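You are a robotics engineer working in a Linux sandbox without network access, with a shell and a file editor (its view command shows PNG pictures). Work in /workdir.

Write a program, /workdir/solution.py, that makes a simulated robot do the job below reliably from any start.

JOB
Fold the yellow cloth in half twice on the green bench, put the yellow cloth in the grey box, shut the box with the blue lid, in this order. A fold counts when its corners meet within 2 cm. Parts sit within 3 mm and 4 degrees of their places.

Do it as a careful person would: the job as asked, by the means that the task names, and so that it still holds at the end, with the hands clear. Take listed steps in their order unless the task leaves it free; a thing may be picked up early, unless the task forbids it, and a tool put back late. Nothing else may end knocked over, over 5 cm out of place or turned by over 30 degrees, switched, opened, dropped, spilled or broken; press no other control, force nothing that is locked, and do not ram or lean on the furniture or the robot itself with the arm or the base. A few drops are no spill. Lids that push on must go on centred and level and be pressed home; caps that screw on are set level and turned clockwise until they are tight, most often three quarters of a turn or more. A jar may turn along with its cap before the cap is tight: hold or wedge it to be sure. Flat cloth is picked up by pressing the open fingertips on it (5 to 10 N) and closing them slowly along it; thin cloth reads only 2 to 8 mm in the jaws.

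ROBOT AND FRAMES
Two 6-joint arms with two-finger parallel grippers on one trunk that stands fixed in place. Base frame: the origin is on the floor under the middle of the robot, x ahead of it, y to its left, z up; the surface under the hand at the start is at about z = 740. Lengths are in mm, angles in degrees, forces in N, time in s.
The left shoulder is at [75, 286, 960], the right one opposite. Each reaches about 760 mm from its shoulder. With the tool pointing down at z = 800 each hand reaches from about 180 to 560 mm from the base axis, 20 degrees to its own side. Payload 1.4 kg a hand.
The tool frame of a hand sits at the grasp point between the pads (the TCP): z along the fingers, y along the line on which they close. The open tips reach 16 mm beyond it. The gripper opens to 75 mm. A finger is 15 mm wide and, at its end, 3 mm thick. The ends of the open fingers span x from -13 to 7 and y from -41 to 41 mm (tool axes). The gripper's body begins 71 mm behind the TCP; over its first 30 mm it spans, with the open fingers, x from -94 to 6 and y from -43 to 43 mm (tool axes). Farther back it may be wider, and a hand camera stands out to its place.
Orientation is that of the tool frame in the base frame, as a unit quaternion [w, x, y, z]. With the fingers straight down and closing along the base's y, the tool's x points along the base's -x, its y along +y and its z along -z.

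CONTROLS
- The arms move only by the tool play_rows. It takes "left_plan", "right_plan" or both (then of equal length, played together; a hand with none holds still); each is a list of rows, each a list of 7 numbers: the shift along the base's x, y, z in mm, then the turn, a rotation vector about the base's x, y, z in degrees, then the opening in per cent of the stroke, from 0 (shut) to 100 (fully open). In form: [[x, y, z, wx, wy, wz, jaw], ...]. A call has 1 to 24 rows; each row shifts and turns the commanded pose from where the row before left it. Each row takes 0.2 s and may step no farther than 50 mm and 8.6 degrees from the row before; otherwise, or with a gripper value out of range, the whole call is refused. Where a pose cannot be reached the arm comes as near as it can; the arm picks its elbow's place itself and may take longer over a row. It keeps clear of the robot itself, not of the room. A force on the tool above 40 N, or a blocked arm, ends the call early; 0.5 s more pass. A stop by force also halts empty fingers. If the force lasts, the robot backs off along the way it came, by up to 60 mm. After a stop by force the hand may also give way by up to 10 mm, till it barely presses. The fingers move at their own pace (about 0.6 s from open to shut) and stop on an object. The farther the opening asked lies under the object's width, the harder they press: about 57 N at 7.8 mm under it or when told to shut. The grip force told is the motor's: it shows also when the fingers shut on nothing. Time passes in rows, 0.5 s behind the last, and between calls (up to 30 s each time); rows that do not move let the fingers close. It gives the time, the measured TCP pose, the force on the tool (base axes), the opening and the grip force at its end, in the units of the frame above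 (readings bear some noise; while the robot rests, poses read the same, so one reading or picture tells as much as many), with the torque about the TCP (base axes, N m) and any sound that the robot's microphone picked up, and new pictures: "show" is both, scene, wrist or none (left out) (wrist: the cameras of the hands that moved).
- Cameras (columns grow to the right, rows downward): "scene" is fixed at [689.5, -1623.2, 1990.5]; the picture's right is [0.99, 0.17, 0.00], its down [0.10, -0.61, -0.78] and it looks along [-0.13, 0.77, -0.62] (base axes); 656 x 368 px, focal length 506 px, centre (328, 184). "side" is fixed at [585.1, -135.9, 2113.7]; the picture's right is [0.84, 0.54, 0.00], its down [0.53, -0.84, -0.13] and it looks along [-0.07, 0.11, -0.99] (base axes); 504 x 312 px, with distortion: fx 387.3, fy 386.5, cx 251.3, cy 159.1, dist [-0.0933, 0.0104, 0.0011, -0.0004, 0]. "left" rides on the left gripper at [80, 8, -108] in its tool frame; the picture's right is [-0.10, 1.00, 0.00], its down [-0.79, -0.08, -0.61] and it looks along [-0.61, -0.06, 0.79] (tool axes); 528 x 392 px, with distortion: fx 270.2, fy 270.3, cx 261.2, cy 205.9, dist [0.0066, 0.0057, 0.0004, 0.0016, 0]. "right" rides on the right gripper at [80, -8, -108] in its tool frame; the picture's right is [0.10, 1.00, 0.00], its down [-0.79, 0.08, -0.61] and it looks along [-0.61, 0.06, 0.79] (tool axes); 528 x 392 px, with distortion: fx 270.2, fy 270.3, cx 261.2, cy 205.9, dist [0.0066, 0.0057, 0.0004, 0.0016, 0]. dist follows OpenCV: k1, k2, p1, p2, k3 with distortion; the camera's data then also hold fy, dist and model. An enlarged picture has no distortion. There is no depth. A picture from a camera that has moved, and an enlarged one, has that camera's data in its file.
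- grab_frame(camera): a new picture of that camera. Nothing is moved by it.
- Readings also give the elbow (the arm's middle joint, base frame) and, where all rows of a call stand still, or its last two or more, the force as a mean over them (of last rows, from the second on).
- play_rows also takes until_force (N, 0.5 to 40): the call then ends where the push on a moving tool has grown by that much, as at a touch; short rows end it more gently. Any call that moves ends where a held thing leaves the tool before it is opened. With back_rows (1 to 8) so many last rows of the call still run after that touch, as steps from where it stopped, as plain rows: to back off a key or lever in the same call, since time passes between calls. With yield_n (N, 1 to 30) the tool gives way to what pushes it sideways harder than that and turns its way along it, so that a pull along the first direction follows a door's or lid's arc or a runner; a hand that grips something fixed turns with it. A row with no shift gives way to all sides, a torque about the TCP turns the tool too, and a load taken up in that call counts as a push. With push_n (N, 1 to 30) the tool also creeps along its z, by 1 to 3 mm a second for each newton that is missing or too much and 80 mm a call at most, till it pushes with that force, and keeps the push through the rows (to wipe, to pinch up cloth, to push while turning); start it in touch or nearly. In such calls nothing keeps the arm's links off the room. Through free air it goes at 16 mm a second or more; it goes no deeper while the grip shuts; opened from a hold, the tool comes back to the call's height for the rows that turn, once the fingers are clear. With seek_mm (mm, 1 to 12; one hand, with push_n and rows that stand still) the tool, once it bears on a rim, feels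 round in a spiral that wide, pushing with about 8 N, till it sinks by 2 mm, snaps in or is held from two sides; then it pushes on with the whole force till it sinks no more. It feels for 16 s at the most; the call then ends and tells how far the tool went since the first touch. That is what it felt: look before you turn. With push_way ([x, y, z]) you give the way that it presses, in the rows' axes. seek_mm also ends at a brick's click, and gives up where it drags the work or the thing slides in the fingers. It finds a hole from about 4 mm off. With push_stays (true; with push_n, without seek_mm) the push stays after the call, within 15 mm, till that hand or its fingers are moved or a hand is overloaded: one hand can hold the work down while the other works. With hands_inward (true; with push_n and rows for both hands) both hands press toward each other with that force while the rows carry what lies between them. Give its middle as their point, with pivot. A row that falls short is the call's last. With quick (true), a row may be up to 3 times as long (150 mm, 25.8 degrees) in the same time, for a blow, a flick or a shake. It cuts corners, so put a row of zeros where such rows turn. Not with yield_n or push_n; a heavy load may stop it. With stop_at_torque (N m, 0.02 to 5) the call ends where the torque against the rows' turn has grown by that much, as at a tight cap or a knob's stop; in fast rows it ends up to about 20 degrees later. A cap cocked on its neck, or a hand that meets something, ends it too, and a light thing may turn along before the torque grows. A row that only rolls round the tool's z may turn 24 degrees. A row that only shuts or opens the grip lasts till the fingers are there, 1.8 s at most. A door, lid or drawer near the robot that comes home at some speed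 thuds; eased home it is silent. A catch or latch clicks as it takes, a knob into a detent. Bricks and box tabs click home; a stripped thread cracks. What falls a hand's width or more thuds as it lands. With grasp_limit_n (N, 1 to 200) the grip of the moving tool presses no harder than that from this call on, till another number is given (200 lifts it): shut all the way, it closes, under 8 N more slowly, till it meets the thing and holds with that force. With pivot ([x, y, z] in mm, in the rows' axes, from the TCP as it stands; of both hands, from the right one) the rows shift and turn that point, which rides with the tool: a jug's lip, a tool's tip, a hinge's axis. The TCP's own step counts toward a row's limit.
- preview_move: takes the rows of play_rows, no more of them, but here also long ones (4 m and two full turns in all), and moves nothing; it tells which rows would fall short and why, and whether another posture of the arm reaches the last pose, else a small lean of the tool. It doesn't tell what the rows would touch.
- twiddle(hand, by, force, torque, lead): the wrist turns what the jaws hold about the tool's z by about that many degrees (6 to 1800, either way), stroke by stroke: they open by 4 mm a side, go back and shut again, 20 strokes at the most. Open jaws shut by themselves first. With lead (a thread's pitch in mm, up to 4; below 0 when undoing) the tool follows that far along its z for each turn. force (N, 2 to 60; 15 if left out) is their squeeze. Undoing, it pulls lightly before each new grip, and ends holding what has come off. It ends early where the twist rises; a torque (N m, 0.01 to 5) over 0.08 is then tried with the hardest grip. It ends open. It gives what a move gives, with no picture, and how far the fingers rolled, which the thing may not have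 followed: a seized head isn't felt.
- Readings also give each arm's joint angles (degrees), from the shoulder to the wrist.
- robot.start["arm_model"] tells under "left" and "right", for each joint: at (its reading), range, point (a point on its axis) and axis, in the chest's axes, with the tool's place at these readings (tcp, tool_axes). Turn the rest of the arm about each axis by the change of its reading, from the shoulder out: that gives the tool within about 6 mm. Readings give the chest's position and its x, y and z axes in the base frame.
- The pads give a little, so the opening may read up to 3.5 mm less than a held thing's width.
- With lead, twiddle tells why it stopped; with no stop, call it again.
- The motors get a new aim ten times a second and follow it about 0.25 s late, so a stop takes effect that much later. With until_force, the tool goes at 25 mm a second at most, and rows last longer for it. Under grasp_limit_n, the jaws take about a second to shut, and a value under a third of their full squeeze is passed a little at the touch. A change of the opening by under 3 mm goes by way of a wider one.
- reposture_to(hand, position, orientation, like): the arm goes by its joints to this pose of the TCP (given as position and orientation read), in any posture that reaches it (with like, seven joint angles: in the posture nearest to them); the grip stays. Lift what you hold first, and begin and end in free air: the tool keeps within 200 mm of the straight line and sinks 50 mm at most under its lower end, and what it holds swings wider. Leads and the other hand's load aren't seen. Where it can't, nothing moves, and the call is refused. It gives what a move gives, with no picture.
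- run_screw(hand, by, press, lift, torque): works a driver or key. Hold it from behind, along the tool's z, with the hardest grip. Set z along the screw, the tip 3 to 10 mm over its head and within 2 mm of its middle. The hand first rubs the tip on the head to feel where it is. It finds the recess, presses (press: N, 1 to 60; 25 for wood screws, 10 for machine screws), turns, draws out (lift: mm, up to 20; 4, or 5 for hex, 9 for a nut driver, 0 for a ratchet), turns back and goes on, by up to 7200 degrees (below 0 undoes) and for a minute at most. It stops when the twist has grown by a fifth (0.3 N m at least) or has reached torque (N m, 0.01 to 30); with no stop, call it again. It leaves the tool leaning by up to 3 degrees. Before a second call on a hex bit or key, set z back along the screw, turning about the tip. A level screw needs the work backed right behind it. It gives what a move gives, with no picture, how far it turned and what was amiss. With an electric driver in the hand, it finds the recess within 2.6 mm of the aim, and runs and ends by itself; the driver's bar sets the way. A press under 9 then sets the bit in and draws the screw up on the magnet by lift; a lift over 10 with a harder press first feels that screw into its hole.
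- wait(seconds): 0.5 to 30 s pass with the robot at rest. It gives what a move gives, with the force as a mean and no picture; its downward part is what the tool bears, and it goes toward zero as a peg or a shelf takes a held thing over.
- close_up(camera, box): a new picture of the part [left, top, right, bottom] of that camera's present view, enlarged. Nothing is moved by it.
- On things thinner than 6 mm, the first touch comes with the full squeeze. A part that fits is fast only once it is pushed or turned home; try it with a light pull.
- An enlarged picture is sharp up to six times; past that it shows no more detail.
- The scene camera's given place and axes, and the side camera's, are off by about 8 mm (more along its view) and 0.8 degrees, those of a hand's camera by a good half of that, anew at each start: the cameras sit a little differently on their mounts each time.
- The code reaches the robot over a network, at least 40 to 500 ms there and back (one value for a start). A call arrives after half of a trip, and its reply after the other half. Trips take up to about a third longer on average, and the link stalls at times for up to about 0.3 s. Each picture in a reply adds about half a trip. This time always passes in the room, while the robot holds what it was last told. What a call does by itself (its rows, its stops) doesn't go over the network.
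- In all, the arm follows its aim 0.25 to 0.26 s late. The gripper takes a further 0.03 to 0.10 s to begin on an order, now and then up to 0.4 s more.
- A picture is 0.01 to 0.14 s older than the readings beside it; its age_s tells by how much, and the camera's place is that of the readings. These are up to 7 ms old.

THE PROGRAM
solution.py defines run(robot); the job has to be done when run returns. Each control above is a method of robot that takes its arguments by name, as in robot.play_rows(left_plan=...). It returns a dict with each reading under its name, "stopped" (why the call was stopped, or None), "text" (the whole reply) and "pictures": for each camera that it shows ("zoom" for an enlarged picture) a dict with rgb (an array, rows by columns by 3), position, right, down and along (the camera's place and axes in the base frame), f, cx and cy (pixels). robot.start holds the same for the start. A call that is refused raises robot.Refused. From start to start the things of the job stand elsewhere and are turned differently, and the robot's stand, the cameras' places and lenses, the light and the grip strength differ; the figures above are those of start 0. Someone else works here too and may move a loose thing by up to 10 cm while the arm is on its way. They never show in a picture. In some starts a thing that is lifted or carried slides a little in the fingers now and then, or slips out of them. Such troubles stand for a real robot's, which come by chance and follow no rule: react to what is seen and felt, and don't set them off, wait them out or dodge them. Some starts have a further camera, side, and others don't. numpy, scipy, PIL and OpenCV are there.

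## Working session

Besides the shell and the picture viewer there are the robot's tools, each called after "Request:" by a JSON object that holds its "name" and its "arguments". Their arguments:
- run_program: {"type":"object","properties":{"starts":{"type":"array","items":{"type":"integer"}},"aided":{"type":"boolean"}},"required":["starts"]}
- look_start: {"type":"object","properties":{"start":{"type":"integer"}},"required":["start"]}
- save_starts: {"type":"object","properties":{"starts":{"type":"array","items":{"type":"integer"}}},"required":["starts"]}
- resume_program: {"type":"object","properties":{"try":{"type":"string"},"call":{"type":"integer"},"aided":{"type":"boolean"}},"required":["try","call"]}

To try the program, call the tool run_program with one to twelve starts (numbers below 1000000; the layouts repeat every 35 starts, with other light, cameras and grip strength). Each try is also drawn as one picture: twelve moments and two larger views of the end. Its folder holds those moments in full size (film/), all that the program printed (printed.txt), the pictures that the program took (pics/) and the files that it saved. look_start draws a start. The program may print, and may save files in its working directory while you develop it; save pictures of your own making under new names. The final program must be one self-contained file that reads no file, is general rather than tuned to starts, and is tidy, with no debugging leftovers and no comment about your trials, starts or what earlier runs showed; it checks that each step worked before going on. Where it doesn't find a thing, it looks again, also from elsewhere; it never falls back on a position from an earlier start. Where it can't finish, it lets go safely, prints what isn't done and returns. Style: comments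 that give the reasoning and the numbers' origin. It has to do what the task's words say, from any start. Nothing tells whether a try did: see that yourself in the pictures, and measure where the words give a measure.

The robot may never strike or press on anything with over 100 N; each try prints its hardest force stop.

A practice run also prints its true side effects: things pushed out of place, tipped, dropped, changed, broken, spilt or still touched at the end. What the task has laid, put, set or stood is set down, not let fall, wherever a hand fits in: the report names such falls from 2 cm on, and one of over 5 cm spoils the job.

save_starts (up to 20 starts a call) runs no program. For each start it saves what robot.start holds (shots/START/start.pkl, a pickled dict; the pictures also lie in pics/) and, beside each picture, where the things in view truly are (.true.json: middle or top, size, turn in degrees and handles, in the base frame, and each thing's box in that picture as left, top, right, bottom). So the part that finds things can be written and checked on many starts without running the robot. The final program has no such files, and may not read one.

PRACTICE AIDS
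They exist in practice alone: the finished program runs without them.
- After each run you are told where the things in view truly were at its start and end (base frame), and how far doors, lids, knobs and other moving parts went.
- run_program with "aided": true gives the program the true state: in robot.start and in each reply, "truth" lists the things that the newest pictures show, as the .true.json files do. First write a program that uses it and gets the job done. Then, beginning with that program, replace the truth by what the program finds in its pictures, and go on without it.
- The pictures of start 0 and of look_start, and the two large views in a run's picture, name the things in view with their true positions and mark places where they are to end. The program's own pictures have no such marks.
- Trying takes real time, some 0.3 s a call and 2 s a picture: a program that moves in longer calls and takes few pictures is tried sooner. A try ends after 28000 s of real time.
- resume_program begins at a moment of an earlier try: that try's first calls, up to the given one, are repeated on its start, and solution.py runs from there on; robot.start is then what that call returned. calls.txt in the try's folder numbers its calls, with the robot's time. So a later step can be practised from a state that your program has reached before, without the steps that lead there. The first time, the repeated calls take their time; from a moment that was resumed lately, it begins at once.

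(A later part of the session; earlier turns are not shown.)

Request:
{"name": "run_program", "arguments": {"starts": [192,201,175,177,184,186,190,196,197,198,204,207]}}

```text
start 192: the program ran to its end; ended at 453 s after 283 calls; force stops 0; side effects: none; picture: runs/116_start192/film.png
truly, at the start (base frame, mm): yellow cloth middle [499.0, -89.0, 741.0]; green bench top [699.0, -50.0, 740.0], turned -90.0 degrees; box top [550.0, -370.0, 744.0], turned -90.0 degrees; blue lid middle [532.0, 323.0, 758.0], turned -155.0 degrees; grey box middle [550.0, -370.0, 762.0], turned -90.0 degrees
truly, at the end (base frame, mm): yellow cloth middle [553.0, -359.0, 749.0]; green bench top [699.0, -50.0, 740.0], turned -90.0 degrees; box top [550.0, -370.0, 744.0], turned -90.0 degrees; blue lid middle [551.0, -371.0, 795.0], turned -180.0 degrees; grey box middle [550.0, -370.0, 762.0], turned -90.0 degrees
shut: the lid slipped out of the fingers
The corners that showed on the bench lay within 11 mm.
The corners that showed in the box lay within 20 mm.
Not done: bring all four corners within 2 cm in the box

start 201: the program ran to its end; ended at 381 s after 231 calls; force stops 0; side effects: none; picture: runs/116_start201/film.png
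truly, at the start (base frame, mm): yellow cloth middle [469.0, -140.0, 741.0]; green bench top [649.0, -100.0, 740.0], turned -90.0 degrees; box top [500.0, -420.0, 744.0], turned -90.0 degrees; blue lid middle [509.0, 220.0, 758.0], turned 61.0 degrees; grey box middle [500.0, -420.0, 762.0], turned -90.0 degrees
truly, at the end (base frame, mm): yellow cloth middle [503.0, -393.0, 751.0]; green bench top [649.0, -100.0, 740.0], turned -90.0 degrees; box top [500.0, -420.0, 744.0], turned -90.0 degrees; blue lid middle [501.0, -421.0, 795.0], turned 90.0 degrees; grey box middle [500.0, -420.0, 762.0], turned -90.0 degrees
shut: a move was cut short
The corners that showed on the bench lay within 45 mm.
The corners that showed in the box lay within 17 mm.
Not done: bring all four corners within 2 cm on the bench

start 175: the program ran to its end; ended at 392 s after 277 calls; force stops 0; side effects: none; picture: runs/116_start175/film.png
truly, at the start (base frame, mm): yellow cloth middle [379.0, -26.0, 741.0]; green bench top [549.0, 0.0, 740.0], turned -90.0 degrees; box top [400.0, -320.0, 744.0], turned -90.0 degrees; blue lid middle [392.0, 344.0, 758.0], turned -119.0 degrees; grey box middle [400.0, -320.0, 762.0], turned -90.0 degrees
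truly, at the end (base frame, mm): yellow cloth middle [403.0, -307.0, 749.0]; green bench top [549.0, 0.0, 740.0], turned -90.0 degrees; box top [400.0, -320.0, 744.0], turned -90.0 degrees; blue lid middle [401.0, -321.0, 795.0], turned -90.0 degrees; grey box middle [400.0, -320.0, 762.0], turned -90.0 degrees
shut: the lid slipped out of the fingers
The corners that showed on the bench lay within 24 mm.
The corners that showed in the box lay within 45 mm.
Not done: bring all four corners within 2 cm on the bench; bring all four corners within 2 cm in the box

start 177: the program ran to its end; ended at 368 s after 212 calls; force stops 0; side effects: none; picture: runs/116_start177/film.png
truly, at the start (base frame, mm): yellow cloth middle [447.0, -26.0, 741.0]; green bench top [549.0, -50.0, 740.0], turned -90.0 degrees; box top [400.0, -370.0, 744.0], turned -90.0 degrees; blue lid middle [412.0, 326.0, 758.0], turned -103.0 degrees; grey box middle [400.0, -370.0, 762.0], turned -90.0 degrees
truly, at the end (base frame, mm): yellow cloth middle [405.0, -359.0, 751.0]; green bench top [549.0, -50.0, 740.0], turned -90.0 degrees; box top [400.0, -370.0, 744.0], turned -90.0 degrees; blue lid middle [399.0, -371.0, 795.0], turned -90.0 degrees; grey box middle [400.0, -370.0, 762.0], turned -90.0 degrees
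The corners that showed on the bench lay within 13 mm.
The corners that showed in the box lay within 6 mm.
Done.

start 184: the program ran to its end; ended at 331 s after 216 calls; force stops 0; side effects: none; picture: runs/116_start184/film.png
truly, at the start (base frame, mm): yellow cloth middle [396.0, -46.0, 741.0]; green bench top [549.0, 0.0, 740.0], turned -90.0 degrees; box top [400.0, -320.0, 744.0], turned -90.0 degrees; blue lid middle [459.0, 301.0, 758.0], turned -161.0 degrees; grey box middle [400.0, -320.0, 762.0], turned -90.0 degrees
truly, at the end (base frame, mm): yellow cloth middle [397.0, -335.0, 755.0]; green bench top [549.0, 0.0, 740.0], turned -90.0 degrees; box top [400.0, -320.0, 744.0], turned -90.0 degrees; blue lid middle [401.0, -319.0, 795.0], turned 180.0 degrees; grey box middle [400.0, -320.0, 762.0], turned -90.0 degrees
The corners that showed on the bench lay within 10 mm.
The corners in the box could not be measured.
Done.

start 186: the program ran to its end; ended at 565 s after 340 calls; force stops 0; side effects: none; picture: runs/116_start186/film.png
truly, at the start (base frame, mm): yellow cloth middle [448.0, -67.0, 741.0]; green bench top [549.0, -100.0, 740.0], turned -90.0 degrees; box top [400.0, -420.0, 744.0], turned -90.0 degrees; blue lid middle [377.0, 327.0, 758.0], turned 161.0 degrees; grey box middle [400.0, -420.0, 762.0], turned -90.0 degrees
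truly, at the end (base frame, mm): yellow cloth middle [395.0, -413.0, 750.0]; green bench top [549.0, -100.0, 740.0], turned -90.0 degrees; box top [400.0, -420.0, 744.0], turned -90.0 degrees; blue lid middle [401.0, -421.0, 795.0], turned -180.0 degrees; grey box middle [400.0, -420.0, 762.0], turned -90.0 degrees
shut: the fingers missed the knob
The corners that showed on the bench lay within 11 mm.
The corners that showed in the box lay within 11 mm.
Done.

start 190: the program ran to its end; ended at 431 s after 257 calls; force stops 0; side effects: none; picture: runs/116_start190/film.png
truly, at the start (base frame, mm): yellow cloth middle [434.0, -15.0, 741.0]; green bench top [599.0, 0.0, 740.0], turned -90.0 degrees; box top [450.0, -320.0, 744.0], turned -90.0 degrees; blue lid middle [448.0, 346.0, 758.0], turned -45.0 degrees; grey box middle [450.0, -320.0, 762.0], turned -90.0 degrees
truly, at the end (base frame, mm): yellow cloth middle [440.0, -304.0, 751.0]; green bench top [599.0, 0.0, 740.0], turned -90.0 degrees; box top [450.0, -320.0, 744.0], turned -90.0 degrees; blue lid middle [450.0, -321.0, 795.0], turned -90.0 degrees; grey box middle [450.0, -320.0, 762.0], turned -90.0 degrees
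The corners that showed on the bench lay within 14 mm.
The corners that showed in the box lay within 21 mm.
Not done: bring all four corners within 2 cm in the box

start 196: the program ran to its end; ended at 388 s after 207 calls; force stops 0; side effects: none; picture: runs/116_start196/film.png
truly, at the start (base frame, mm): yellow cloth middle [493.0, -42.0, 741.0]; green bench top [599.0, 0.0, 740.0], turned -90.0 degrees; box top [450.0, -320.0, 744.0], turned -90.0 degrees; blue lid middle [443.0, 329.0, 758.0], turned 66.0 degrees; grey box middle [450.0, -320.0, 762.0], turned -90.0 degrees
truly, at the end (base frame, mm): yellow cloth middle [441.0, -310.0, 749.0]; green bench top [599.0, 0.0, 740.0], turned -90.0 degrees; box top [450.0, -320.0, 744.0], turned -90.0 degrees; blue lid middle [451.0, -320.0, 795.0], turned 90.0 degrees; grey box middle [450.0, -320.0, 762.0], turned -90.0 degrees
The corners that showed on the bench lay within 15 mm.
The corners in the box could not be measured.
Done.

start 197: the program ran to its end; ended at 437 s after 281 calls; force stops 0; side effects: none; picture: runs/116_start197/film.png
truly, at the start (base frame, mm): yellow cloth middle [412.0, -37.0, 741.0]; green bench top [549.0, -50.0, 740.0], turned -90.0 degrees; box top [400.0, -370.0, 744.0], turned -90.0 degrees; blue lid middle [371.0, 266.0, 758.0], turned 139.0 degrees; grey box middle [400.0, -370.0, 762.0], turned -90.0 degrees
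truly, at the end (base frame, mm): yellow cloth middle [385.0, -394.0, 758.0]; green bench top [549.0, -50.0, 740.0], turned -90.0 degrees; box top [400.0, -370.0, 744.0], turned -90.0 degrees; blue lid middle [399.0, -371.0, 795.0], turned -180.0 degrees; grey box middle [400.0, -370.0, 762.0], turned -90.0 degrees
fold: the fingers did not get both layers
shut: the lid has been moved
shut: the lid slipped out of the fingers
The corners that showed on the bench lay within 26 mm.
The corners in the box could not be measured.
Not done: bring all four corners within 2 cm on the bench

start 198: the program ran to its end; ended at 386 s after 207 calls; force stops 0; side effects: none; picture: runs/116_start198/film.png
truly, at the start (base frame, mm): yellow cloth middle [369.0, -37.0, 741.0]; green bench top [549.0, -50.0, 740.0], turned -90.0 degrees; box top [400.0, -370.0, 744.0], turned -90.0 degrees; blue lid middle [507.0, 324.0, 758.0], turned 144.0 degrees; grey box middle [400.0, -370.0, 762.0], turned -90.0 degrees
truly, at the end (base frame, mm): yellow cloth middle [396.0, -362.0, 749.0]; green bench top [549.0, -50.0, 740.0], turned -90.0 degrees; box top [400.0, -370.0, 744.0], turned -90.0 degrees; blue lid middle [399.0, -371.0, 795.0], turned 180.0 degrees; grey box middle [400.0, -370.0, 762.0], turned -90.0 degrees
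The corners that showed on the bench lay within 15 mm.
The corners in the box could not be measured.
Done.

start 204: the program ran to its end; ended at 359 s after 219 calls; force stops 0; side effects: none; picture: runs/116_start204/film.png
truly, at the start (base frame, mm): yellow cloth middle [447.0, -70.0, 741.0]; green bench top [549.0, -50.0, 740.0], turned -90.0 degrees; box top [400.0, -370.0, 744.0], turned -90.0 degrees; blue lid middle [516.0, 322.0, 758.0], turned -6.0 degrees; grey box middle [400.0, -370.0, 762.0], turned -90.0 degrees
truly, at the end (base frame, mm): yellow cloth middle [396.0, -360.0, 753.0]; green bench top [549.0, -50.0, 740.0], turned -90.0 degrees; box top [400.0, -370.0, 744.0], turned -90.0 degrees; blue lid middle [399.0, -371.0, 795.0], turned 0.0 degrees; grey box middle [400.0, -370.0, 762.0], turned -90.0 degrees
The corners that showed on the bench lay within 13 mm.
The corners in the box could not be measured.
Done.

start 207: the program ran to its end; ended at 394 s after 250 calls; force stops 0; side effects: none; picture: runs/116_start207/film.png
truly, at the start (base frame, mm): yellow cloth middle [478.0, -69.0, 741.0]; green bench top [599.0, -100.0, 740.0], turned -90.0 degrees; box top [450.0, -420.0, 744.0], turned -90.0 degrees; blue lid middle [513.0, 307.0, 758.0], turned -54.0 degrees; grey box middle [450.0, -420.0, 762.0], turned -90.0 degrees
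truly, at the end (base frame, mm): yellow cloth middle [451.0, -412.0, 749.0]; green bench top [599.0, -100.0, 740.0], turned -90.0 degrees; box top [450.0, -420.0, 744.0], turned -90.0 degrees; blue lid middle [449.0, -421.0, 795.0], turned -90.0 degrees; grey box middle [450.0, -420.0, 762.0], turned -90.0 degrees
The corners that showed on the bench lay within 15 mm.
The corners in the box could not be measured.
Done.
```

```bash
cd /workdir && cp -r src dev/src_116; cp solution.py dev/final_116.py; cat > dev/z.py <<'E'
import cv2,numpy as np,glob,sys
R=[]
for d in sorted(glob.glob(f'runs/{sys.argv[1]}_start*')):
    T=[]
    for f in sorted(glob.glob(d+'/pics/*zoom*.png'))[:9]:
        im=cv2.imread(f); im=cv2.resize(im,(400,320),interpolation=cv2.INTER_AREA).astype(np.float32)
        im=im*170/np.percentile(im[...,2],90); im=np.clip(im*4-3*cv2.GaussianBlur(im,(0,0),4),0,255).astype(np.uint8)
        im=cv2.resize(im,(200,160),interpolation=cv2.INTER_AREA); cv2.putText(im,d.split('start')[1]+':'+f.split('/')[-1][:3],(2,12),0,.45,(255,255,255),1); T.append(im)
    R.append(T)
n=max(map(len,R)); cv2.imwrite('dev/m.png',np.vstack([np.hstack(T+[np.zeros((160,200,3),np.uint8)]*(n-len(T))) for T in R]))
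E
python3 dev/z.py 116
```

```text
(no output)
```

View /workdir/dev/m.png

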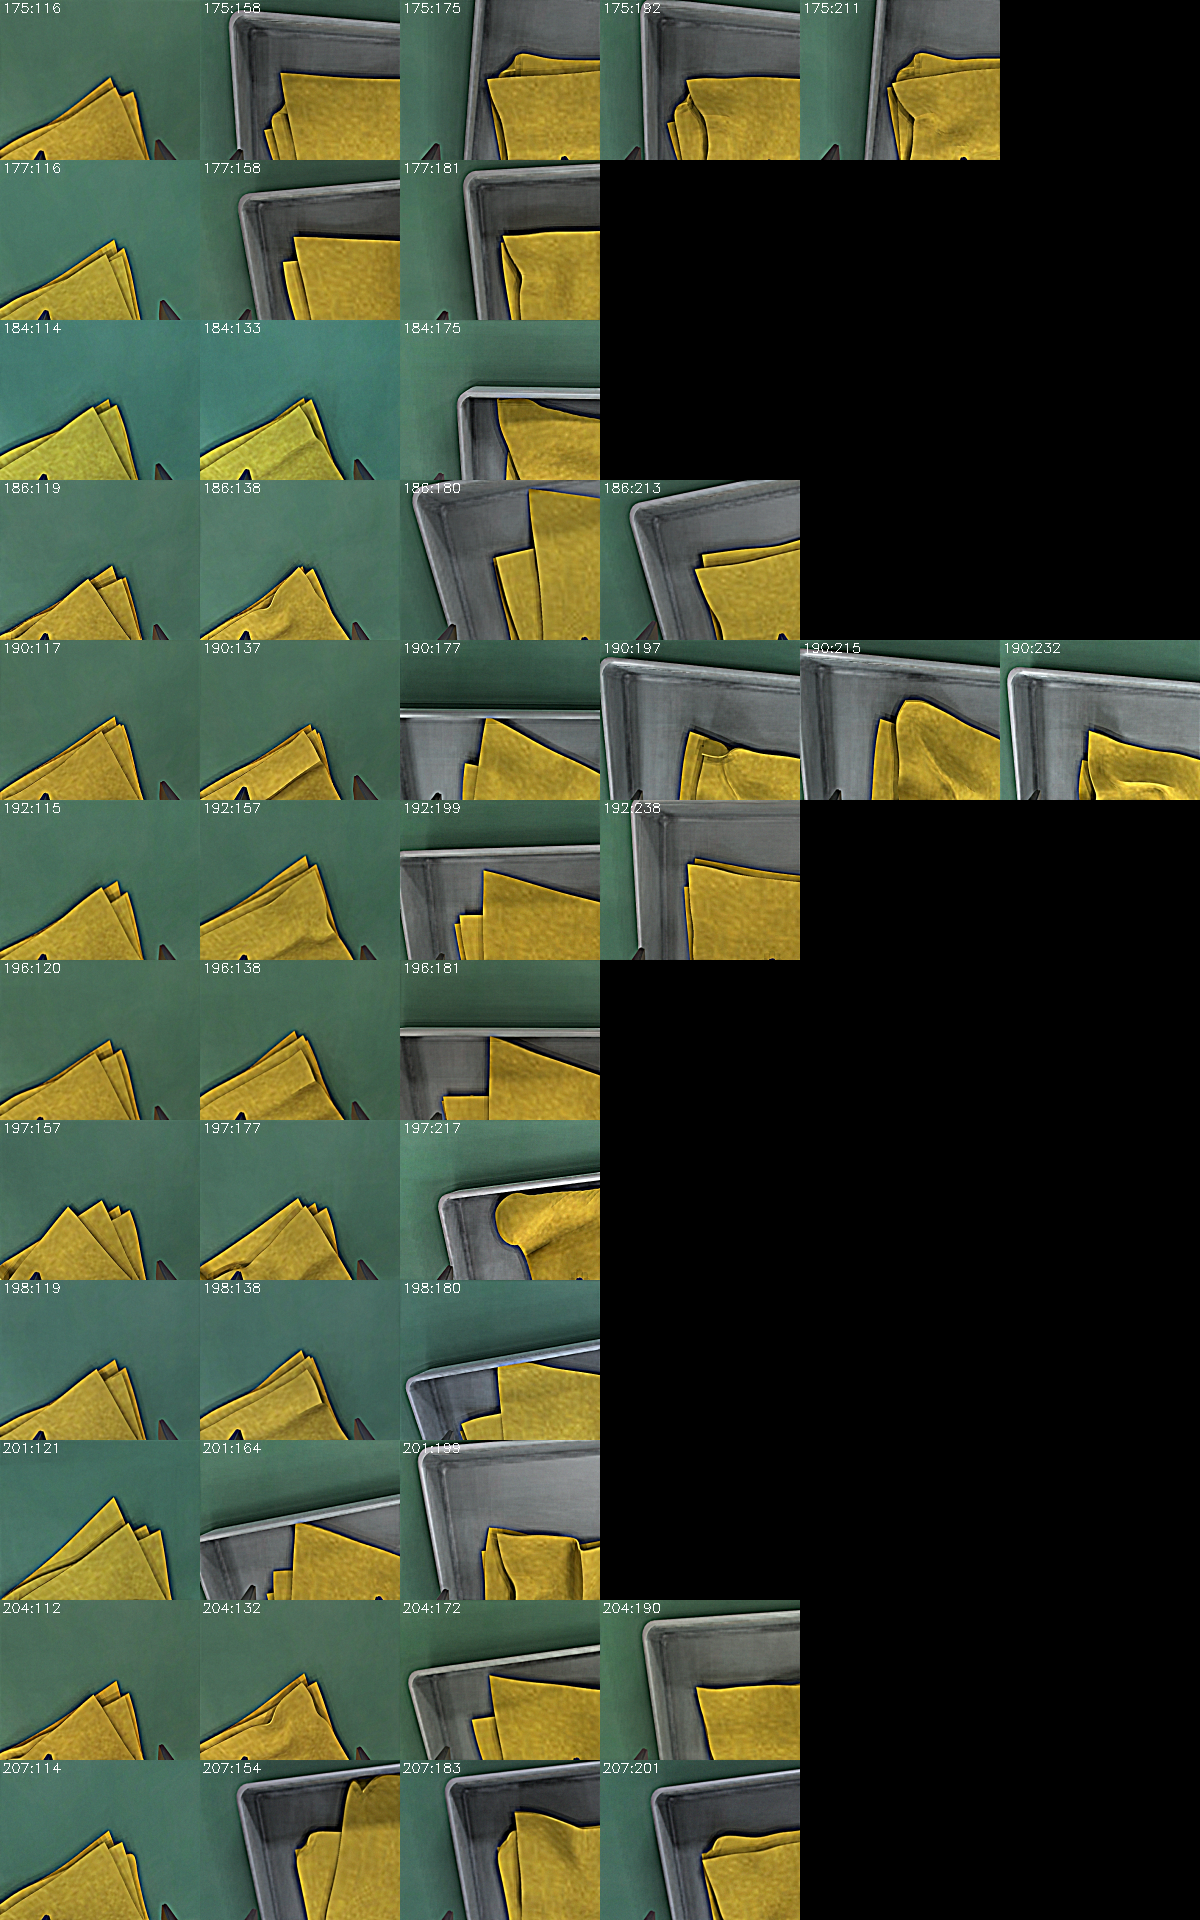

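```bash
cd /workdir; grep -n "def " src/c_cloth.py; sed -n '/def even_corners/,$p' src/c_cloth.py
```

```text
3:def pair(rig, middle, angle, span, tilts, lean=0.0):
13:def in_reach(poses, spare):
19:def ramp(start, end):
24:def pinch(rig, grips, opening):
34:def relax(rig, grips, speed):
41:def part(rig, poses):
46:def unpinch(rig, grips, opening, force):
54:def carry(rig, stations, speed):
61:def open_along(rig, stations, jaws):
68:def slide(rig, stations, force):
84:def turns_needed(sheet):
96:def sheet_site(rig, sheet):
106:def draw_near(rig, sheet, site):
115:def turn_sheet(rig, sheet):
138:def strip_laying(rig, site, angle, span):
150:def strip_site(rig):
190:def sheet_line(rig, sheet):
202:def pinch_sheet(rig, sheet, tilts):
229:def fold_sheet(rig, sheet):
273:def packet_laying(rig, site, span):
287:def packet_site(rig):
303:def strip_ends(rig, strip):
312:def strip_tilts(ends, right):
320:def strip_grips(rig, ends, insets, high, right_tilt=12):
328:def pinch_strip(rig, ends, out):
370:def fold_strip(rig, strip):
395:def folds(rig, sheet):
403:def fold(rig):
432:def level_hand(arms, tip, yaw, least_tilt):
445:def in_walls(point, box):
452:def draw_top(rig, spot, goal, yaw, box):
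482:def even_corners(rig, near, ahead, box=None):
507:def even_on_bench(rig):
516:def even_in_box(rig):
536:def packet_hand(tip, yaw, roll=0.0):
541:def spine_grip(arm, pin, inward, jaw, step):
547:def take_packet(rig, packet):
587:def box_trail(rig, box):
599:def pack(rig, packet, box):
622:def tuck(rig, box, over):
633:def stow(rig):
def even_corners(rig, near, ahead, box=None):
    """Takes the top one of the four loose corners to the others; gives their spread, if they show.

    The open edge is on the left while the packet is on the bench, on the right in the box."""
    eye, tilt = (rig.left, 0) if box is None else (rig.right, -12)
    axes = np.array([ahead, eye.side * np.cross(UP, ahead)])
    corners = loose_corners(rig, eye, near, axes, tilt)
    # The first draw keeps 4 mm in hand for the measure's error. Each one leaves a ridge in the
    # cloth, so there are more only if the fold would not count without them.
    for limit in (CORNERS_MEET - 4, CORNERS_MEET, CORNERS_MEET):
        # Bends in the outline that lie well behind the top corner are wrinkles of the side edges.
        top, lower = corners[0], corners[1:][corners[1:, 0] > corners[0, 0] - 20]
        if len(lower) == 0 or np.linalg.norm(lower - top, axis=1).max() <= limit:
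            break
        miss = (lower.min(axis=0) + lower.max(axis=0)) / 2 - top - (3, 0)  # 3 mm short leaves them in sight.
        if np.linalg.norm(miss) < TOP_RIDGE:
            break
        inmost = max(corners[:, 1].min(), top[1] - 35)
        spot = in_walls(near + (top[0] - TOP_BACK, inmost - TOP_INSET) @ axes, box)
        draw_top(rig, spot, in_walls(spot + np.clip(miss + (0, TOP_RIDGE), -30, 30) @ axes, box), bearing(ahead), box)
        near = near + (top + miss) @ axes
        corners = loose_corners(rig, eye, near, axes, tilt)
    return np.linalg.norm(corners[:, None] - corners, axis=-1).max() if len(corners) > 1 else None


def even_on_bench(rig):
    """The top layer goes round the outside of the second crease, and so tends to end short."""
    packet = inspect(rig)
    outward = turn(45 * UP) @ packet.ahead()
    near = max(packet.corners, key=lambda corner: corner @ outward) - 12 * outward + 3 * UP
    rig.spreads["on the bench"] = even_corners(rig, near, packet.ahead())
    return True


def even_in_box(rig):
    """The layer that was lowest creeps outward on the way into the box, where it is the top one."""
    box, view = locate(rig, BOX, rig.right)
    yaw = wrap(bearing(box[1][:, 0]), 90)
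    seen, outward = cloth_points(view, rig.bench + BOX_FLOOR + 3), heading(yaw - 45)
    if len(seen) == 0:
        raise Trouble("the cloth is not to be seen")
    rig.spreads["in the box"] = even_corners(rig, seen[np.argmax(seen @ outward)] - 12 * outward, heading(yaw), box)
    stage(rig, 4, None)  #D
    return True


# ------------------------------------------------------------------------------------ into the box

PACKET_PINCH = 50  # From 6 mm outside the spine to 44 mm inside it, where all four layers lie.
PACKET_TILT = 15  # Keeps the hand's body well over the box's rim.
PACKET_FORCE = 5  # The least that the task names for picking up cloth.
PACKET_STEPS = (4.5, 6.5)  # The packet's thickness under a fingertip; a second pinch allows for more.


def packet_hand(tip, yaw, roll=0.0):
    """A pose for holding the packet's spine; `roll` swings the fingertips towards its open edge."""
    return tip, turn(roll * heading(yaw)) @ hand_axes(yaw, PACKET_TILT)


def spine_grip(arm, pin, inward, jaw, step):
    """The pose with the inner finger at `pin`, rolled so that the outer one stands `step` lower."""
    roll = min(10, math.degrees(math.asin(step / max(jaw, step))))
    return eased({arm: packet_hand(pin - jaw / 2 * inward, bearing(inward) - 90, roll)})


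def take_packet(rig, packet):
    """Grips the packet by its spine, so that no layer can fall open; gives the grip and the way inward.

    The inner finger pins all the layers and stands still while the outer one sweeps the spine up."""
    arm, inward = rig.right, np.cross(UP, packet.ahead())
    spine = packet.middle + inward * ((packet.on_edge(packet.facing(-inward)) - packet.middle) @ inward)
    pin = spine + (PACKET_PINCH - 6) * inward + 2 * UP
    rig.travel({**spine_grip(arm, pin + 70 * UP, inward, PACKET_PINCH, 4), rig.left: rig.home(rig.left)}, STROKE)
    near = spine_grip(arm, pin - 8 * inward + 32 * UP, inward, PACKET_PINCH, 4)
    rig.move([near], 70)
    rig.settle(near, 2)
    view = rig.look(arm)
    shift = edge_shift(view, spine, inward, 25, 2)
    note("edge again", shift)  #D
    if shift is None and edge_shift(view, spine, inward, 70, 2) is None:
        raise Trouble("the cloth has been moved")
    pin = pin + (shift or 0.0) * inward
    swept = np.array([pin - (PACKET_PINCH - depth) * inward + along * packet.ahead()
                      for depth in (12, 16, 20) for along in (-8, 0, 8)])
    jaws = [*np.linspace(PACKET_PINCH, 0, 12)[1:], 0, 0]
    for step in PACKET_STEPS:
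        near = spine_grip(arm, pin + 16 * UP, inward, PACKET_PINCH, step)
        rig.move([near], 60, PACKET_PINCH)
        rig.settle(near)
        rig.press(spine_grip(arm, pin, inward, PACKET_PINCH, step), PACKET_FORCE)
        track = [spine_grip(arm, pin, inward, max(jaw, 8), step) for jaw in jaws]
        commands = [arm.order(*poses[arm], 2 * inward - PACKET_FORCE * UP) for poses in track]
        rig.play({arm: commands}, jaws)
        note("gather", arm.width, (arm.tip() - pin) @ inward)  #D
        # A finger that has ridden over the lower half leaves that lying where it has swept.
        view = rig.look(arm)
        missed = view.at(view.yellow, view.pixels(swept)).mean() > 0.35
        note("swept", view.at(view.yellow, view.pixels(swept)).mean())  #D
        if 2.4 < arm.width < 20 and not missed:  # Two layers alone read about 2 mm.
            relax(rig, track[-1], 60)
            return track[-1][arm][0], inward
        rig.play({arm: commands[::-1]}, jaws[::-1])
    raise Trouble("the fingers did not get all the layers")


def box_trail(rig, box):
    """Poses that take the hanging packet across the box and trail it back in over the right wall.

    So it is turned over, and its lowest layer comes to the top, where it can be put right. The
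    grip is about 35 mm from the spine, and ends as far left as it can, to draw the hem off the wall."""
    yaw = wrap(bearing(box[1][:, 0]), 90)
    floor = box[0] * [1, 1, 0] + (rig.bench + BOX_FLOOR) * UP
    # (left of the middle, height); the hem hangs about 110 mm under the fingertips.
    path = (148, 120), (110, 160), (-146, 160), (-146, 125), (-108, 102), (-51, 78), (-1, 45), (29, 24), (HAND_ROOM, 14)
    return [packet_hand(floor + left * heading(yaw + 90) + high * UP, yaw) for left, high in path]


def pack(rig, packet, box):
    arm = rig.right
    grip, inward = take_packet(rig, packet)
    trail = box_trail(rig, box)
    # Rising a little towards the hem peels the packet off the bench instead of dragging it.
    rise = [packet_hand(grip + up * UP + along * inward, bearing(inward) - 90)
            for up, along in ((15, 0), (70, 10), (trail[0][0][2] - grip[2] + 4, 30))]
    carry(rig, [{arm: pose} for pose in rise], 70)
    carry(rig, [{arm: between(rise[-1], trail[0], t)} for t in (0.25, 0.5, 0.75, 1)], 80)
    # A wall or two show past the hanging cloth: enough to tell whether the box is still there.
    seen, sides = trace_slab([rig.look(arm)], BOX, box, [10, 10, 1.5, 0.2, 0.2, 5])
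    if FAKE == 1: sides = 0  #D
    if sides == 0 or np.linalg.norm(seen[0] - box[0]) > 15:
        trail = box_trail(rig, locate(rig, BOX, arm)[0])
    rig.places["cloth"] = rig.places["box"][0] - BOX.top * UP
    carry(rig, [{arm: pose} for pose in trail[1:3]], 100)
    carry(rig, [{arm: pose} for pose in trail[3:]], 50)
    # The finger on the hem's side stands still while the other lets the spine down.
    jaws, left = [10, 15, 20, 26, 32, 36, 36], trail[-1][1][:, 1]
    end = open_along(rig, [shifted({arm: trail[-1]}, (jaw - 8) / 2 * left - 4 * UP) for jaw in jaws], jaws)
    rig.move([raised(end, 40), raised(end, 80)], 60)


def tuck(rig, box, over):
    """Draws in cloth that lies over the rim, with a fingertip on the cloth inside."""
    arm = rig.right
    start = {arm: packet_hand(in_walls(over, box) * [1, 1, 0] + UP * (rig.bench + 10), 0)}
    end = shifted(start, 40 * unit(box[0] - over))
    rig.travel(raised(start, 90), 0)
    rig.move([eased(start)], 50)
    rig.follow({arm: [arm.order(*eased(poses)[arm], -3 * UP) for poses in (start, end)]}, 30)
    rig.move([raised(end, 10), raised(end, 90)], 60)


def stow(rig):
    box, view = locate(rig, BOX, rig.right)
    seen = cloth_points(view, box[0][2])
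    out = np.abs((seen - box[0]) @ box[1][:, :2]).max(axis=1) - (BOX.half - 3)  # From the inner face of the wall.
    note("in box", (out < 0).sum(), ((out > 0) & (out < 43)).sum(), out[out < 43].max() if (out < 43).any() else None)  #D
    if (out < 0).sum() < 2000:  # The packet fills over 10000 pixels from here.
        pack(rig, inspect(rig), box)
        return False
    over = seen[(out > 0) & (out < 43)]
    if len(over) > 15:
        tuck(rig, box, over.mean(axis=0))
    return len(over) <= 15
```

```bash
cd /workdir; sed -n '/^def run/,$p' src/d_lid.py; grep -n "even_in_box" src/*.py
```

```text
def run(robot):
    rig = Rig(robot)
    setup(rig)  #D
    # Each step gets about three times the rounds that it needs when nothing goes wrong. Corners
    # that cannot be evened are no reason to leave the rest of the job undone.
    steps = [(fold, 12, even_on_bench, "fold the cloth in half twice"),
             (stow, 6, even_in_box, "put the cloth in the box"),
             (shut, 12, None, "shut the box with the lid")]
    while steps and persist(rig, *steps[0][:2]):
        finish = steps.pop(0)[2]
        if finish is not None:
            persist(rig, finish, 3)
    persist(rig, withdraw, 3)
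    undone = [words for *_, words in steps]
    for place in ("on the bench", "in the box")[:3 - len(steps)]:
        spread = rig.spreads.get(place)
        if spread is None:
            print(f"The corners {place} could not be measured.")
            continue
        print(f"The corners that showed {place} lay within {spread:.0f} mm.")
        if spread > CORNERS_MEET:
            undone.append(f"bring all four corners within 2 cm {place}")
    print("Not done: " + "; ".join(undone) if undone else "Done.")
    note("END", undone, rig.spreads)  #D
src/c_cloth.py:516:def even_in_box(rig):
src/d_lid.py:207:             (stow, 6, even_in_box, "put the cloth in the box"),
```

```bash
cd /workdir; sed -n '420,482p' src/c_cloth.py; for f in loose_corners layer_corners cloth_points; do sed -n "/^def $f/,/^def /p" src/*.py; done
```

```text
# ------------------------------------------------------------------------------ evening the corners

CORNERS_MEET = 20.0  # The task's measure of a fold.
TOP_PINCH = 33  # Under about 30 mm a pinch raises nothing, from about 38 mm more than one layer.
TOP_FORCE = 3  # Much harder, the fingers draw in the layers below as well.
TOP_BACK = 30  # So far behind the top layer's end, the fingers stand on that layer alone.
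TOP_INSET = 23  # So far inside every layer's side edge, the outer finger catches none of them.
TOP_RIDGE = 7  # So much cloth stays in the ridge that a pinch leaves, and draws the corner inward.


def level_hand(arms, tip, yaw, least_tilt):
    """The arm and the most upright axes that reach this place with both fingertips on one level.

    If one stood lower, it would drag the whole packet along instead of raising a tuft."""
    for tilt in range(least_tilt, 48, 4):
        for twist in (0, 15):
            for arm in sorted(arms, key=lambda arm: np.linalg.norm(tip - arm.base)):
                rot = hand_axes(yaw - arm.side * twist, tilt)
                if in_reach({arm: (tip, rot)}, 15):
                    return arm, rot
    raise Trouble("the corners of the cloth are out of reach")


def in_walls(point, box):
    """The nearest point at which the fingers fit inside the box, if there is one round them."""
    if box is None:
        return point
    return box[0] + box[1] @ np.clip((point - box[0]) @ box[1], -HAND_ROOM, HAND_ROOM)


def draw_top(rig, spot, goal, yaw, box):
    """Pinches the top layer at the spot and takes it to the goal."""
    arm, rot = level_hand(rig.arms, goal, yaw, 12) if box is None else level_hand([rig.right], goal, yaw, 20)
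    opening, force = TOP_PINCH, TOP_FORCE
    outward = heading(yaw + (90 if box is None else -90))
    rig.travel({other: rig.home(other) for other in rig.arms if other is not arm})
    rig.travel(raised({arm: (spot, rot)}, 70), opening)
    # Where the cloth lies dead flat the fingers only slide over it, so each new pinch is set aside.
    for aside in (0, 7, -6, 4):
        grip, end = ({arm: (place + aside * outward, rot)} for place in (spot, goal))
        rig.move([shifted(grip, 14 * UP)], 70, opening)
        rig.settle(shifted(grip, 14 * UP), 2)
        rig.press(grip, force)
        pinch(rig, grip, opening)
        note("top", arm.name, opening, (goal - spot)[:2], arm.width)  #D
        empty, thick = arm.width < EMPTY, arm.width > 4  # One layer, doubled, reads 2 to 3 mm.
        if empty or thick:
            end = grip
        else:
            # Friction in the joints holds the hand about 3 mm back.
            rig.move([shifted(grip, 12 * UP), shifted(end, 12 * UP + 3 * heading(bearing(goal - spot)))], 30)
            rig.press(end, TOP_FORCE)
        rig.hold([arm], ramp(0, opening + 4))
        rig.move([shifted(end, 20 * UP)], 60)
        if end is not grip:
            break
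        opening, force = (TOP_PINCH, TOP_FORCE + 2) if empty else (TOP_PINCH - 3, TOP_FORCE)
    rig.move([raised(end, 70)], 70)


def even_corners(rig, near, ahead, box=None):
def loose_corners(rig, arm, near, axes, tilt):
    """The packet's loose corners that show, the top one first, from `near` along the two axes.

    The camera looks from the packet's open side, from where the layers' edges stand out."""
    goal = viewpoint(arm, near, 200, np.clip(bearing(near - arm.base) - 100 * arm.side, -115, 115), tilt, 18)
    if goal is None:
        raise Trouble("the corners of the cloth are out of sight")
    view = view_from(rig, {arm: goal, **{other: rig.home(other) for other in rig.arms if other is not arm}})[0]
    steps = np.arange(-50, 50, 0.25)
    grid = near + np.stack(np.meshgrid(steps, steps), -1) @ axes
    pixels = np.clip(view.pixels(grid), 0, view.rgb.shape[1::-1])
    window = np.r_[pixels.min(axis=0), pixels.max(axis=0)].round().astype(int).tolist()
    zoom = View(rig.robot.close_up(camera=arm.name, box=window)["pictures"]["zoom"], arm)
    flat = cv2.remap(zoom.rgb, np.float32(zoom.pixels(grid).reshape(*grid.shape[:2], 2)), None,
                     cv2.INTER_LINEAR, borderMode=cv2.BORDER_REPLICATE)
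    corners = layer_corners(flat, steps)
    tips_picture(flat, corners)  #D
    if arm.side < 0: ev_add(view.rgb[:260, 60:400])  #D
    if corners is None:
        raise Trouble("the corners of the cloth are not where they were")
    return corners


def box_stands(rig, box):
def layer_corners(flat, steps):
    """The corners of the layers in a plan view of the packet's loose corner, the top layer's first.

    The view has four pixels to the millimetre, and the packet comes in at its first row and column.
    The edge of a layer is a line a few per cent darker than the cloth round it; these lines cut
    the cloth into faces, and the top layer's is the one that has most of the first column."""
    red, green, blue = cv2.split(cv2.GaussianBlur(np.float32(flat), (0, 0), 1.0))
    cloth = red - blue > max(15, 0.3 * np.percentile(red - blue, 90))
    if not 0.15 < cloth.mean() < 0.7:
        return None
    inside = np.float32(ndimage.binary_erosion(cloth, iterations=3, border_value=1))

    def light(sigma):
        return ndimage.gaussian_filter((red + green) * inside, sigma) / (ndimage.gaussian_filter(inside, sigma) + 1e-6)

    # Smoothing along the two ways in which edges run lifts them out of the camera's grain. The side
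    # edges face the camera and are over 8 per cent darker than both their banks; wrinkles are fainter.
    far = 1 - light((6, 1.2)) / (light((6, 10)) + 1e-6)
    side = 1 - light((1.2, 6)) / (ndimage.grey_closing(light((1.2, 6)), (25, 1)) + 1e-6)
    lines, _ = ndimage.label((far > 0.02) | (side > 0.07) | (inside == 0))
    smooth = (lines == 0) | (np.bincount(lines.ravel())[lines] < 300)
    faces, _ = ndimage.label(cv2.erode(np.uint8(smooth), np.ones((25, 25))))  # Seals gaps of 6 mm in a line.
    corners = []
    for face in 1 + np.argsort(-np.bincount(faces[:, 0], minlength=faces.max() + 1)[1:]):
        rows, columns = np.nonzero(cv2.dilate(np.uint8(faces == face), np.ones((31, 31))))
        row, column = np.c_[rows, columns][np.argmax(rows + columns)]
        # A lower face ends in a corner only if it is stout there and has more cloth beyond it;
        # else it is a sliver that just runs out, or its corner is part of the outline.
        stout = ((rows > row - 44) & (columns > column - 44)).sum() > 0.85 * 44 ** 2
        if not corners or (stout and min(row, column) > 100 and cloth[row, min(column + 8, len(steps) - 1)]):
            corners.append(steps[[column, row]])
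    if not corners:
        return None
    corners += [tip for tip in outline_corners(cloth, steps) if np.linalg.norm(tip - corners, axis=1).min() > 5]
    return np.array(corners)


# ------------------------------------------------------------------------------------------ moving

class Rig:
    """The robot, and what is known of the bench."""

    def __init__(self, robot):
        self.robot = robot
        self.reply = robot.start
        self.left, self.right = self.arms = [Arm(name, robot.start) for name in ("left", "right")]
        self.fixed = [name for name in ("scene", "side") if name in robot.start["pictures"]]
        self.bench = 740.0  # As the task gives it; the survey refines it.
        self.free = np.zeros(GRID.shape[:2], bool)  # Where bare bench or cloth has been seen.
        self.places = {"cloth": None, "box": None, "lid": None}  # Where to look first.
        self.size = None  # The side of the flat cloth, once surveyed.
        self.turns = 0  # Quarter turns that the flat cloth is still to get.
        self.spreads = {}  # How far apart the folded cloth's corners were last seen, by place.

    def play(self, commands, jaws=None, **options):
        """Plays one commanded TCP pose (and opening) per row; tells whether the hands got through."""
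        count, done = len(next(iter(commands.values()))), 0
        while done < count:
            batch, plans = range(done, min(done + 24, count)), {}
            for arm, poses in commands.items():
                rows = plans[arm.name + "_plan"] = []
                for k in batch:
                    arm.jaw = arm.jaw if jaws is None else jaws[k]
                    step = np.r_[poses[k][0] - arm.command[0], turn_vector(poses[k][1] @ arm.command[1].T)]
                    step /= max(1.0, np.linalg.norm(step[:3]) / 49, np.linalg.norm(step[3:]) / 8.5)  # A row's limits.
                    rows.append([*step.tolist(), float(np.clip(100 * arm.jaw / STROKE, 0, 100))])
                    arm.command = arm.command[0] + step[:3], turn(step[3:]) @ arm.command[1]
            self.reply = self.robot.play_rows(**plans, **options)
            for arm in self.arms:
                arm.read(self.reply)
            stopped, text, done = self.reply["stopped"] or "", self.reply["text"], batch.stop
            if not stopped and "out of reach" not in text:
                continue
            stop_note(self, commands)  #D
            # A row that falls a little short on the way does no harm, but the commanded pose is lost.
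            lag = max(np.linalg.norm(arm.chain(arm.angles)[0] - arm.command[0]) for arm in commands)
            short = max(map(float, re.findall(r"short by ([\d.]+) mm", text)), default=0.0)
            far = short > 12 or (lag > 40 and not stopped)
            for arm in commands:
                if stopped or far or arm.name + " hand out of reach" in text:
                    arm.command, arm.adrift = arm.chain(arm.angles)[:2], True
            # Cloth that only settles in the jaws is also reported as having left them.
            row = re.search(r"row (\d+)", stopped)
            if row and "left the tool" in stopped and all(arm.width > EMPTY for arm in commands):
                done = batch.start + int(row.group(1))
            elif stopped or far:
                return False
        return True

    def follow(self, tracks, speed, jaw=None, **options):
        """Passes each arm's list of commanded TCP poses in step, at `speed` mm/s, easing in and out."""
        tracks = {arm: [arm.command] + list(track) for arm, track in tracks.items()}
        rows = np.max([[max(np.linalg.norm(b[0] - a[0]) / (0.2 * speed),
                            np.linalg.norm(turn_vector(b[1] @ a[1].T)) / min(8.0, 0.1 * speed), 1e-6)
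                        for a, b in zip(track, track[1:])] for track in tracks.values()], axis=0)
        marks = np.r_[0, np.cumsum(rows)]
        pace = np.ones(int(np.ceil(marks[-1])) + 1)
        pace[0] = pace[-1] = 0.5
        where = np.interp(np.cumsum(pace) / pace.sum() * marks[-1], marks, np.arange(len(marks)))
        legs = np.minimum(where.astype(int), len(rows) - 1)
        commands = {arm: [between(track[k], track[k + 1], w - k) for k, w in zip(legs, where)]
                    for arm, track in tracks.items()}
        return self.play(commands, None if jaw is None else [jaw] * len(where), **options)

    def move(self, stations, speed, jaw=None):
        """Takes the fingertips through the stations in straight lines."""
        if not self.follow({arm: [arm.order(*poses[arm]) for poses in stations] for arm in stations[0]}, speed, jaw):
            raise Trouble("a move was cut short")

    def swing(self, poses, jaw=None, speed=220.0):
        """Goes through free air by the joints, which keeps them in range, never dipping under either end."""
        tracks = {}
        for arm, (tip, rot) in poses.items():
            arm.trim = np.zeros(6)
            goal = arm.aim(tip, rot)
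            track = [arm.chain(arm.angles + t * (goal - arm.angles))[:2] for t in np.linspace(0, 1, 9)]
            floor = min(track[0][0][2], track[-1][0][2])
            tracks[arm] = [(place + UP * max(0.0, floor - place[2]), axes) for place, axes in track[1:]]
        if not self.follow(tracks, speed, jaw):
            return False
        for arm in poses:
            if arm.adrift:
                self.anchor(arm)
        return True

    def travel(self, poses, jaw=None):
        """A swing that has to arrive; where the robot got in its own way, it goes on from there."""
        for speed in (220.0, 150.0, 100.0):
            if self.swing(poses, jaw, speed):
                return
            if self.reply["stopped"]:
                break
        raise Trouble("a hand did not get to its place")

    def anchor(self, arm):
        """Rows are relative; one move to an absolute pose makes the commanded pose known again."""
        x, y, z, w = Rotation.from_matrix(arm.command[1]).as_quat()
        try:
            self.reply = self.robot.reposture_to(hand=arm.name, position=arm.command[0].tolist(),
                                                 orientation=[w, x, y, z], like=self.reply[arm.name + "_joint angles"])
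        except self.robot.Refused:
            return
        arm.read(self.reply)
        arm.adrift = False

    def allows(self, stations):
        """Asks the robot whether it would pass these stations clear of itself."""
        plans = {}
        for arm in stations[0]:
            if any(arm.solve(*poses[arm]) is None for poses in stations):
                return False
            track = [arm.command] + [arm.order(*poses[arm]) for poses in stations]
            jaw = min(100.0, 100 * arm.jaw / STROKE)
            plans[arm.name + "_plan"] = [[*(b[0] - a[0]).tolist(), *turn_vector(b[1] @ a[1].T).tolist(), jaw]
                                         for a, b in zip(track, track[1:])]
        return "fall short" not in self.robot.preview_move(**plans)["text"]

    def settle(self, poses, tolerance=1.0):
        """Friction stops the joints short; adds most of what each one misses to its command."""
        for _ in range(3):
            off = {arm: pose for arm, pose in poses.items()
                   if np.linalg.norm((arm.tip() - pose[0]) * [1, 1, 0.5]) > tolerance
                   or np.linalg.norm(turn_vector(arm.pose()[1] @ pose[1].T)) > 0.5 * tolerance}
            if not off:
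                break
            for arm, pose in off.items():
                arm.trim = np.clip(arm.trim + 0.8 * (arm.aim(*pose) - arm.angles), -2, 2)
            self.play({arm: [arm.order(*pose)] * 2 for arm, pose in off.items()})
        show(self, "settled", list(poses), poses)  #D

    def press(self, poses, force):
        """Lowers the fingertips on to what lies at the poses and bears down on it."""
        tracks = {arm: [arm.order(tip - UP, rot), arm.order(tip, rot, -force * UP)]
                  for arm, (tip, rot) in poses.items()}
        if not self.follow(tracks, 40.0):
            raise Trouble("the hand met something on its way down")

    def hold(self, arms, jaws):
        """Stands still, with one row for each opening."""
        return self.play({arm: [arm.command] * len(jaws) for arm in arms}, jaws)

    def home(self, arm):
        """A pose in front of the shoulder, clear of the other hand and of all that is on the bench."""
        return np.array([280.0, arm.side * 330.0, self.bench + 220]), hand_axes()

    def look(self, arm):
        return View(self.robot.grab_frame(camera=arm.name)["pictures"][arm.name], arm)

    def look_fixed(self):
        return [View(self.robot.grab_frame(camera=name)["pictures"][name]) for name in self.fixed]

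    def chart(self, views):
        """Brings the map of the free bench up to date as far as the views show it."""
        free, taken = False, False
        for view in views:
            pixels = view.pixels(GRID + UP * self.bench)
            free = free | view.at(view.green | view.yellow, pixels)
            taken = taken | view.at(view.blue | view.grey, pixels)
        self.free = np.where(free | taken, free, self.free.ravel()).reshape(self.free.shape)

    def room(self):
        """A function: how far points lie inside the free part of the bench (below 0: outside)."""
        free = ndimage.binary_closing(self.free, iterations=2)
        depth = CELL * (ndimage.distance_transform_edt(free) - ndimage.distance_transform_edt(~free))
        return lambda points: ndimage.map_coordinates(depth, ((points - GRID[0, 0])[:, :2] / CELL).T,
                                                      order=1, mode="nearest")

    def gap(self, points):
        """How near the points come to the box, the lid or its knob."""
        least = np.inf
        for slab in (BOX, LID):
            pose = self.places[slab.name]
            if pose is not None:
                local = (points - pose[0]) @ pose[1]
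                for half, top in ((slab.half, 0.0), (KNOB, slab.knob)):
                    out = np.c_[np.abs(local[:, :2]) - half, local[:, 2] - top]
                    distances = np.linalg.norm(np.maximum(out, 0), axis=1) + np.minimum(out.max(axis=1), 0)
                    least = min(least, distances.min())
        return least


# ----------------------------------------------------------------------------------------- looking

# Views for the calibration, mirrored for the two hands. They differ in distance, yaw and tilt so
# that each joint's error shows apart, and the near ones have cloth behind the fingertips.
# (target ahead of the cloth's middle, target to the hand's side, distance, yaw, tilt, ahead)
SURVEY = [(0, 120, 380, -10, 0, 18), (0, 120, 330, -95, 0, 20), (60, 130, 260, 45, -10, 15),
          (40, 90, 230, -25, 20, 31), (-90, 160, 260, -50, 0, 15)]
SEARCH = [(400, 150), (600, 150), (400, 400), (600, 400)]  # Mirrored, these views cover the bench.


def view_from(rig, goals):
def cloth_points(view, height):
    """Where the cloth's pixels lie if they are at this height."""
    rows, columns = np.nonzero(ndimage.binary_opening(view.yellow, iterations=2))
    return view.on_level(np.c_[columns, rows], height)


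def loose_corners(rig, arm, near, axes, tilt):
```

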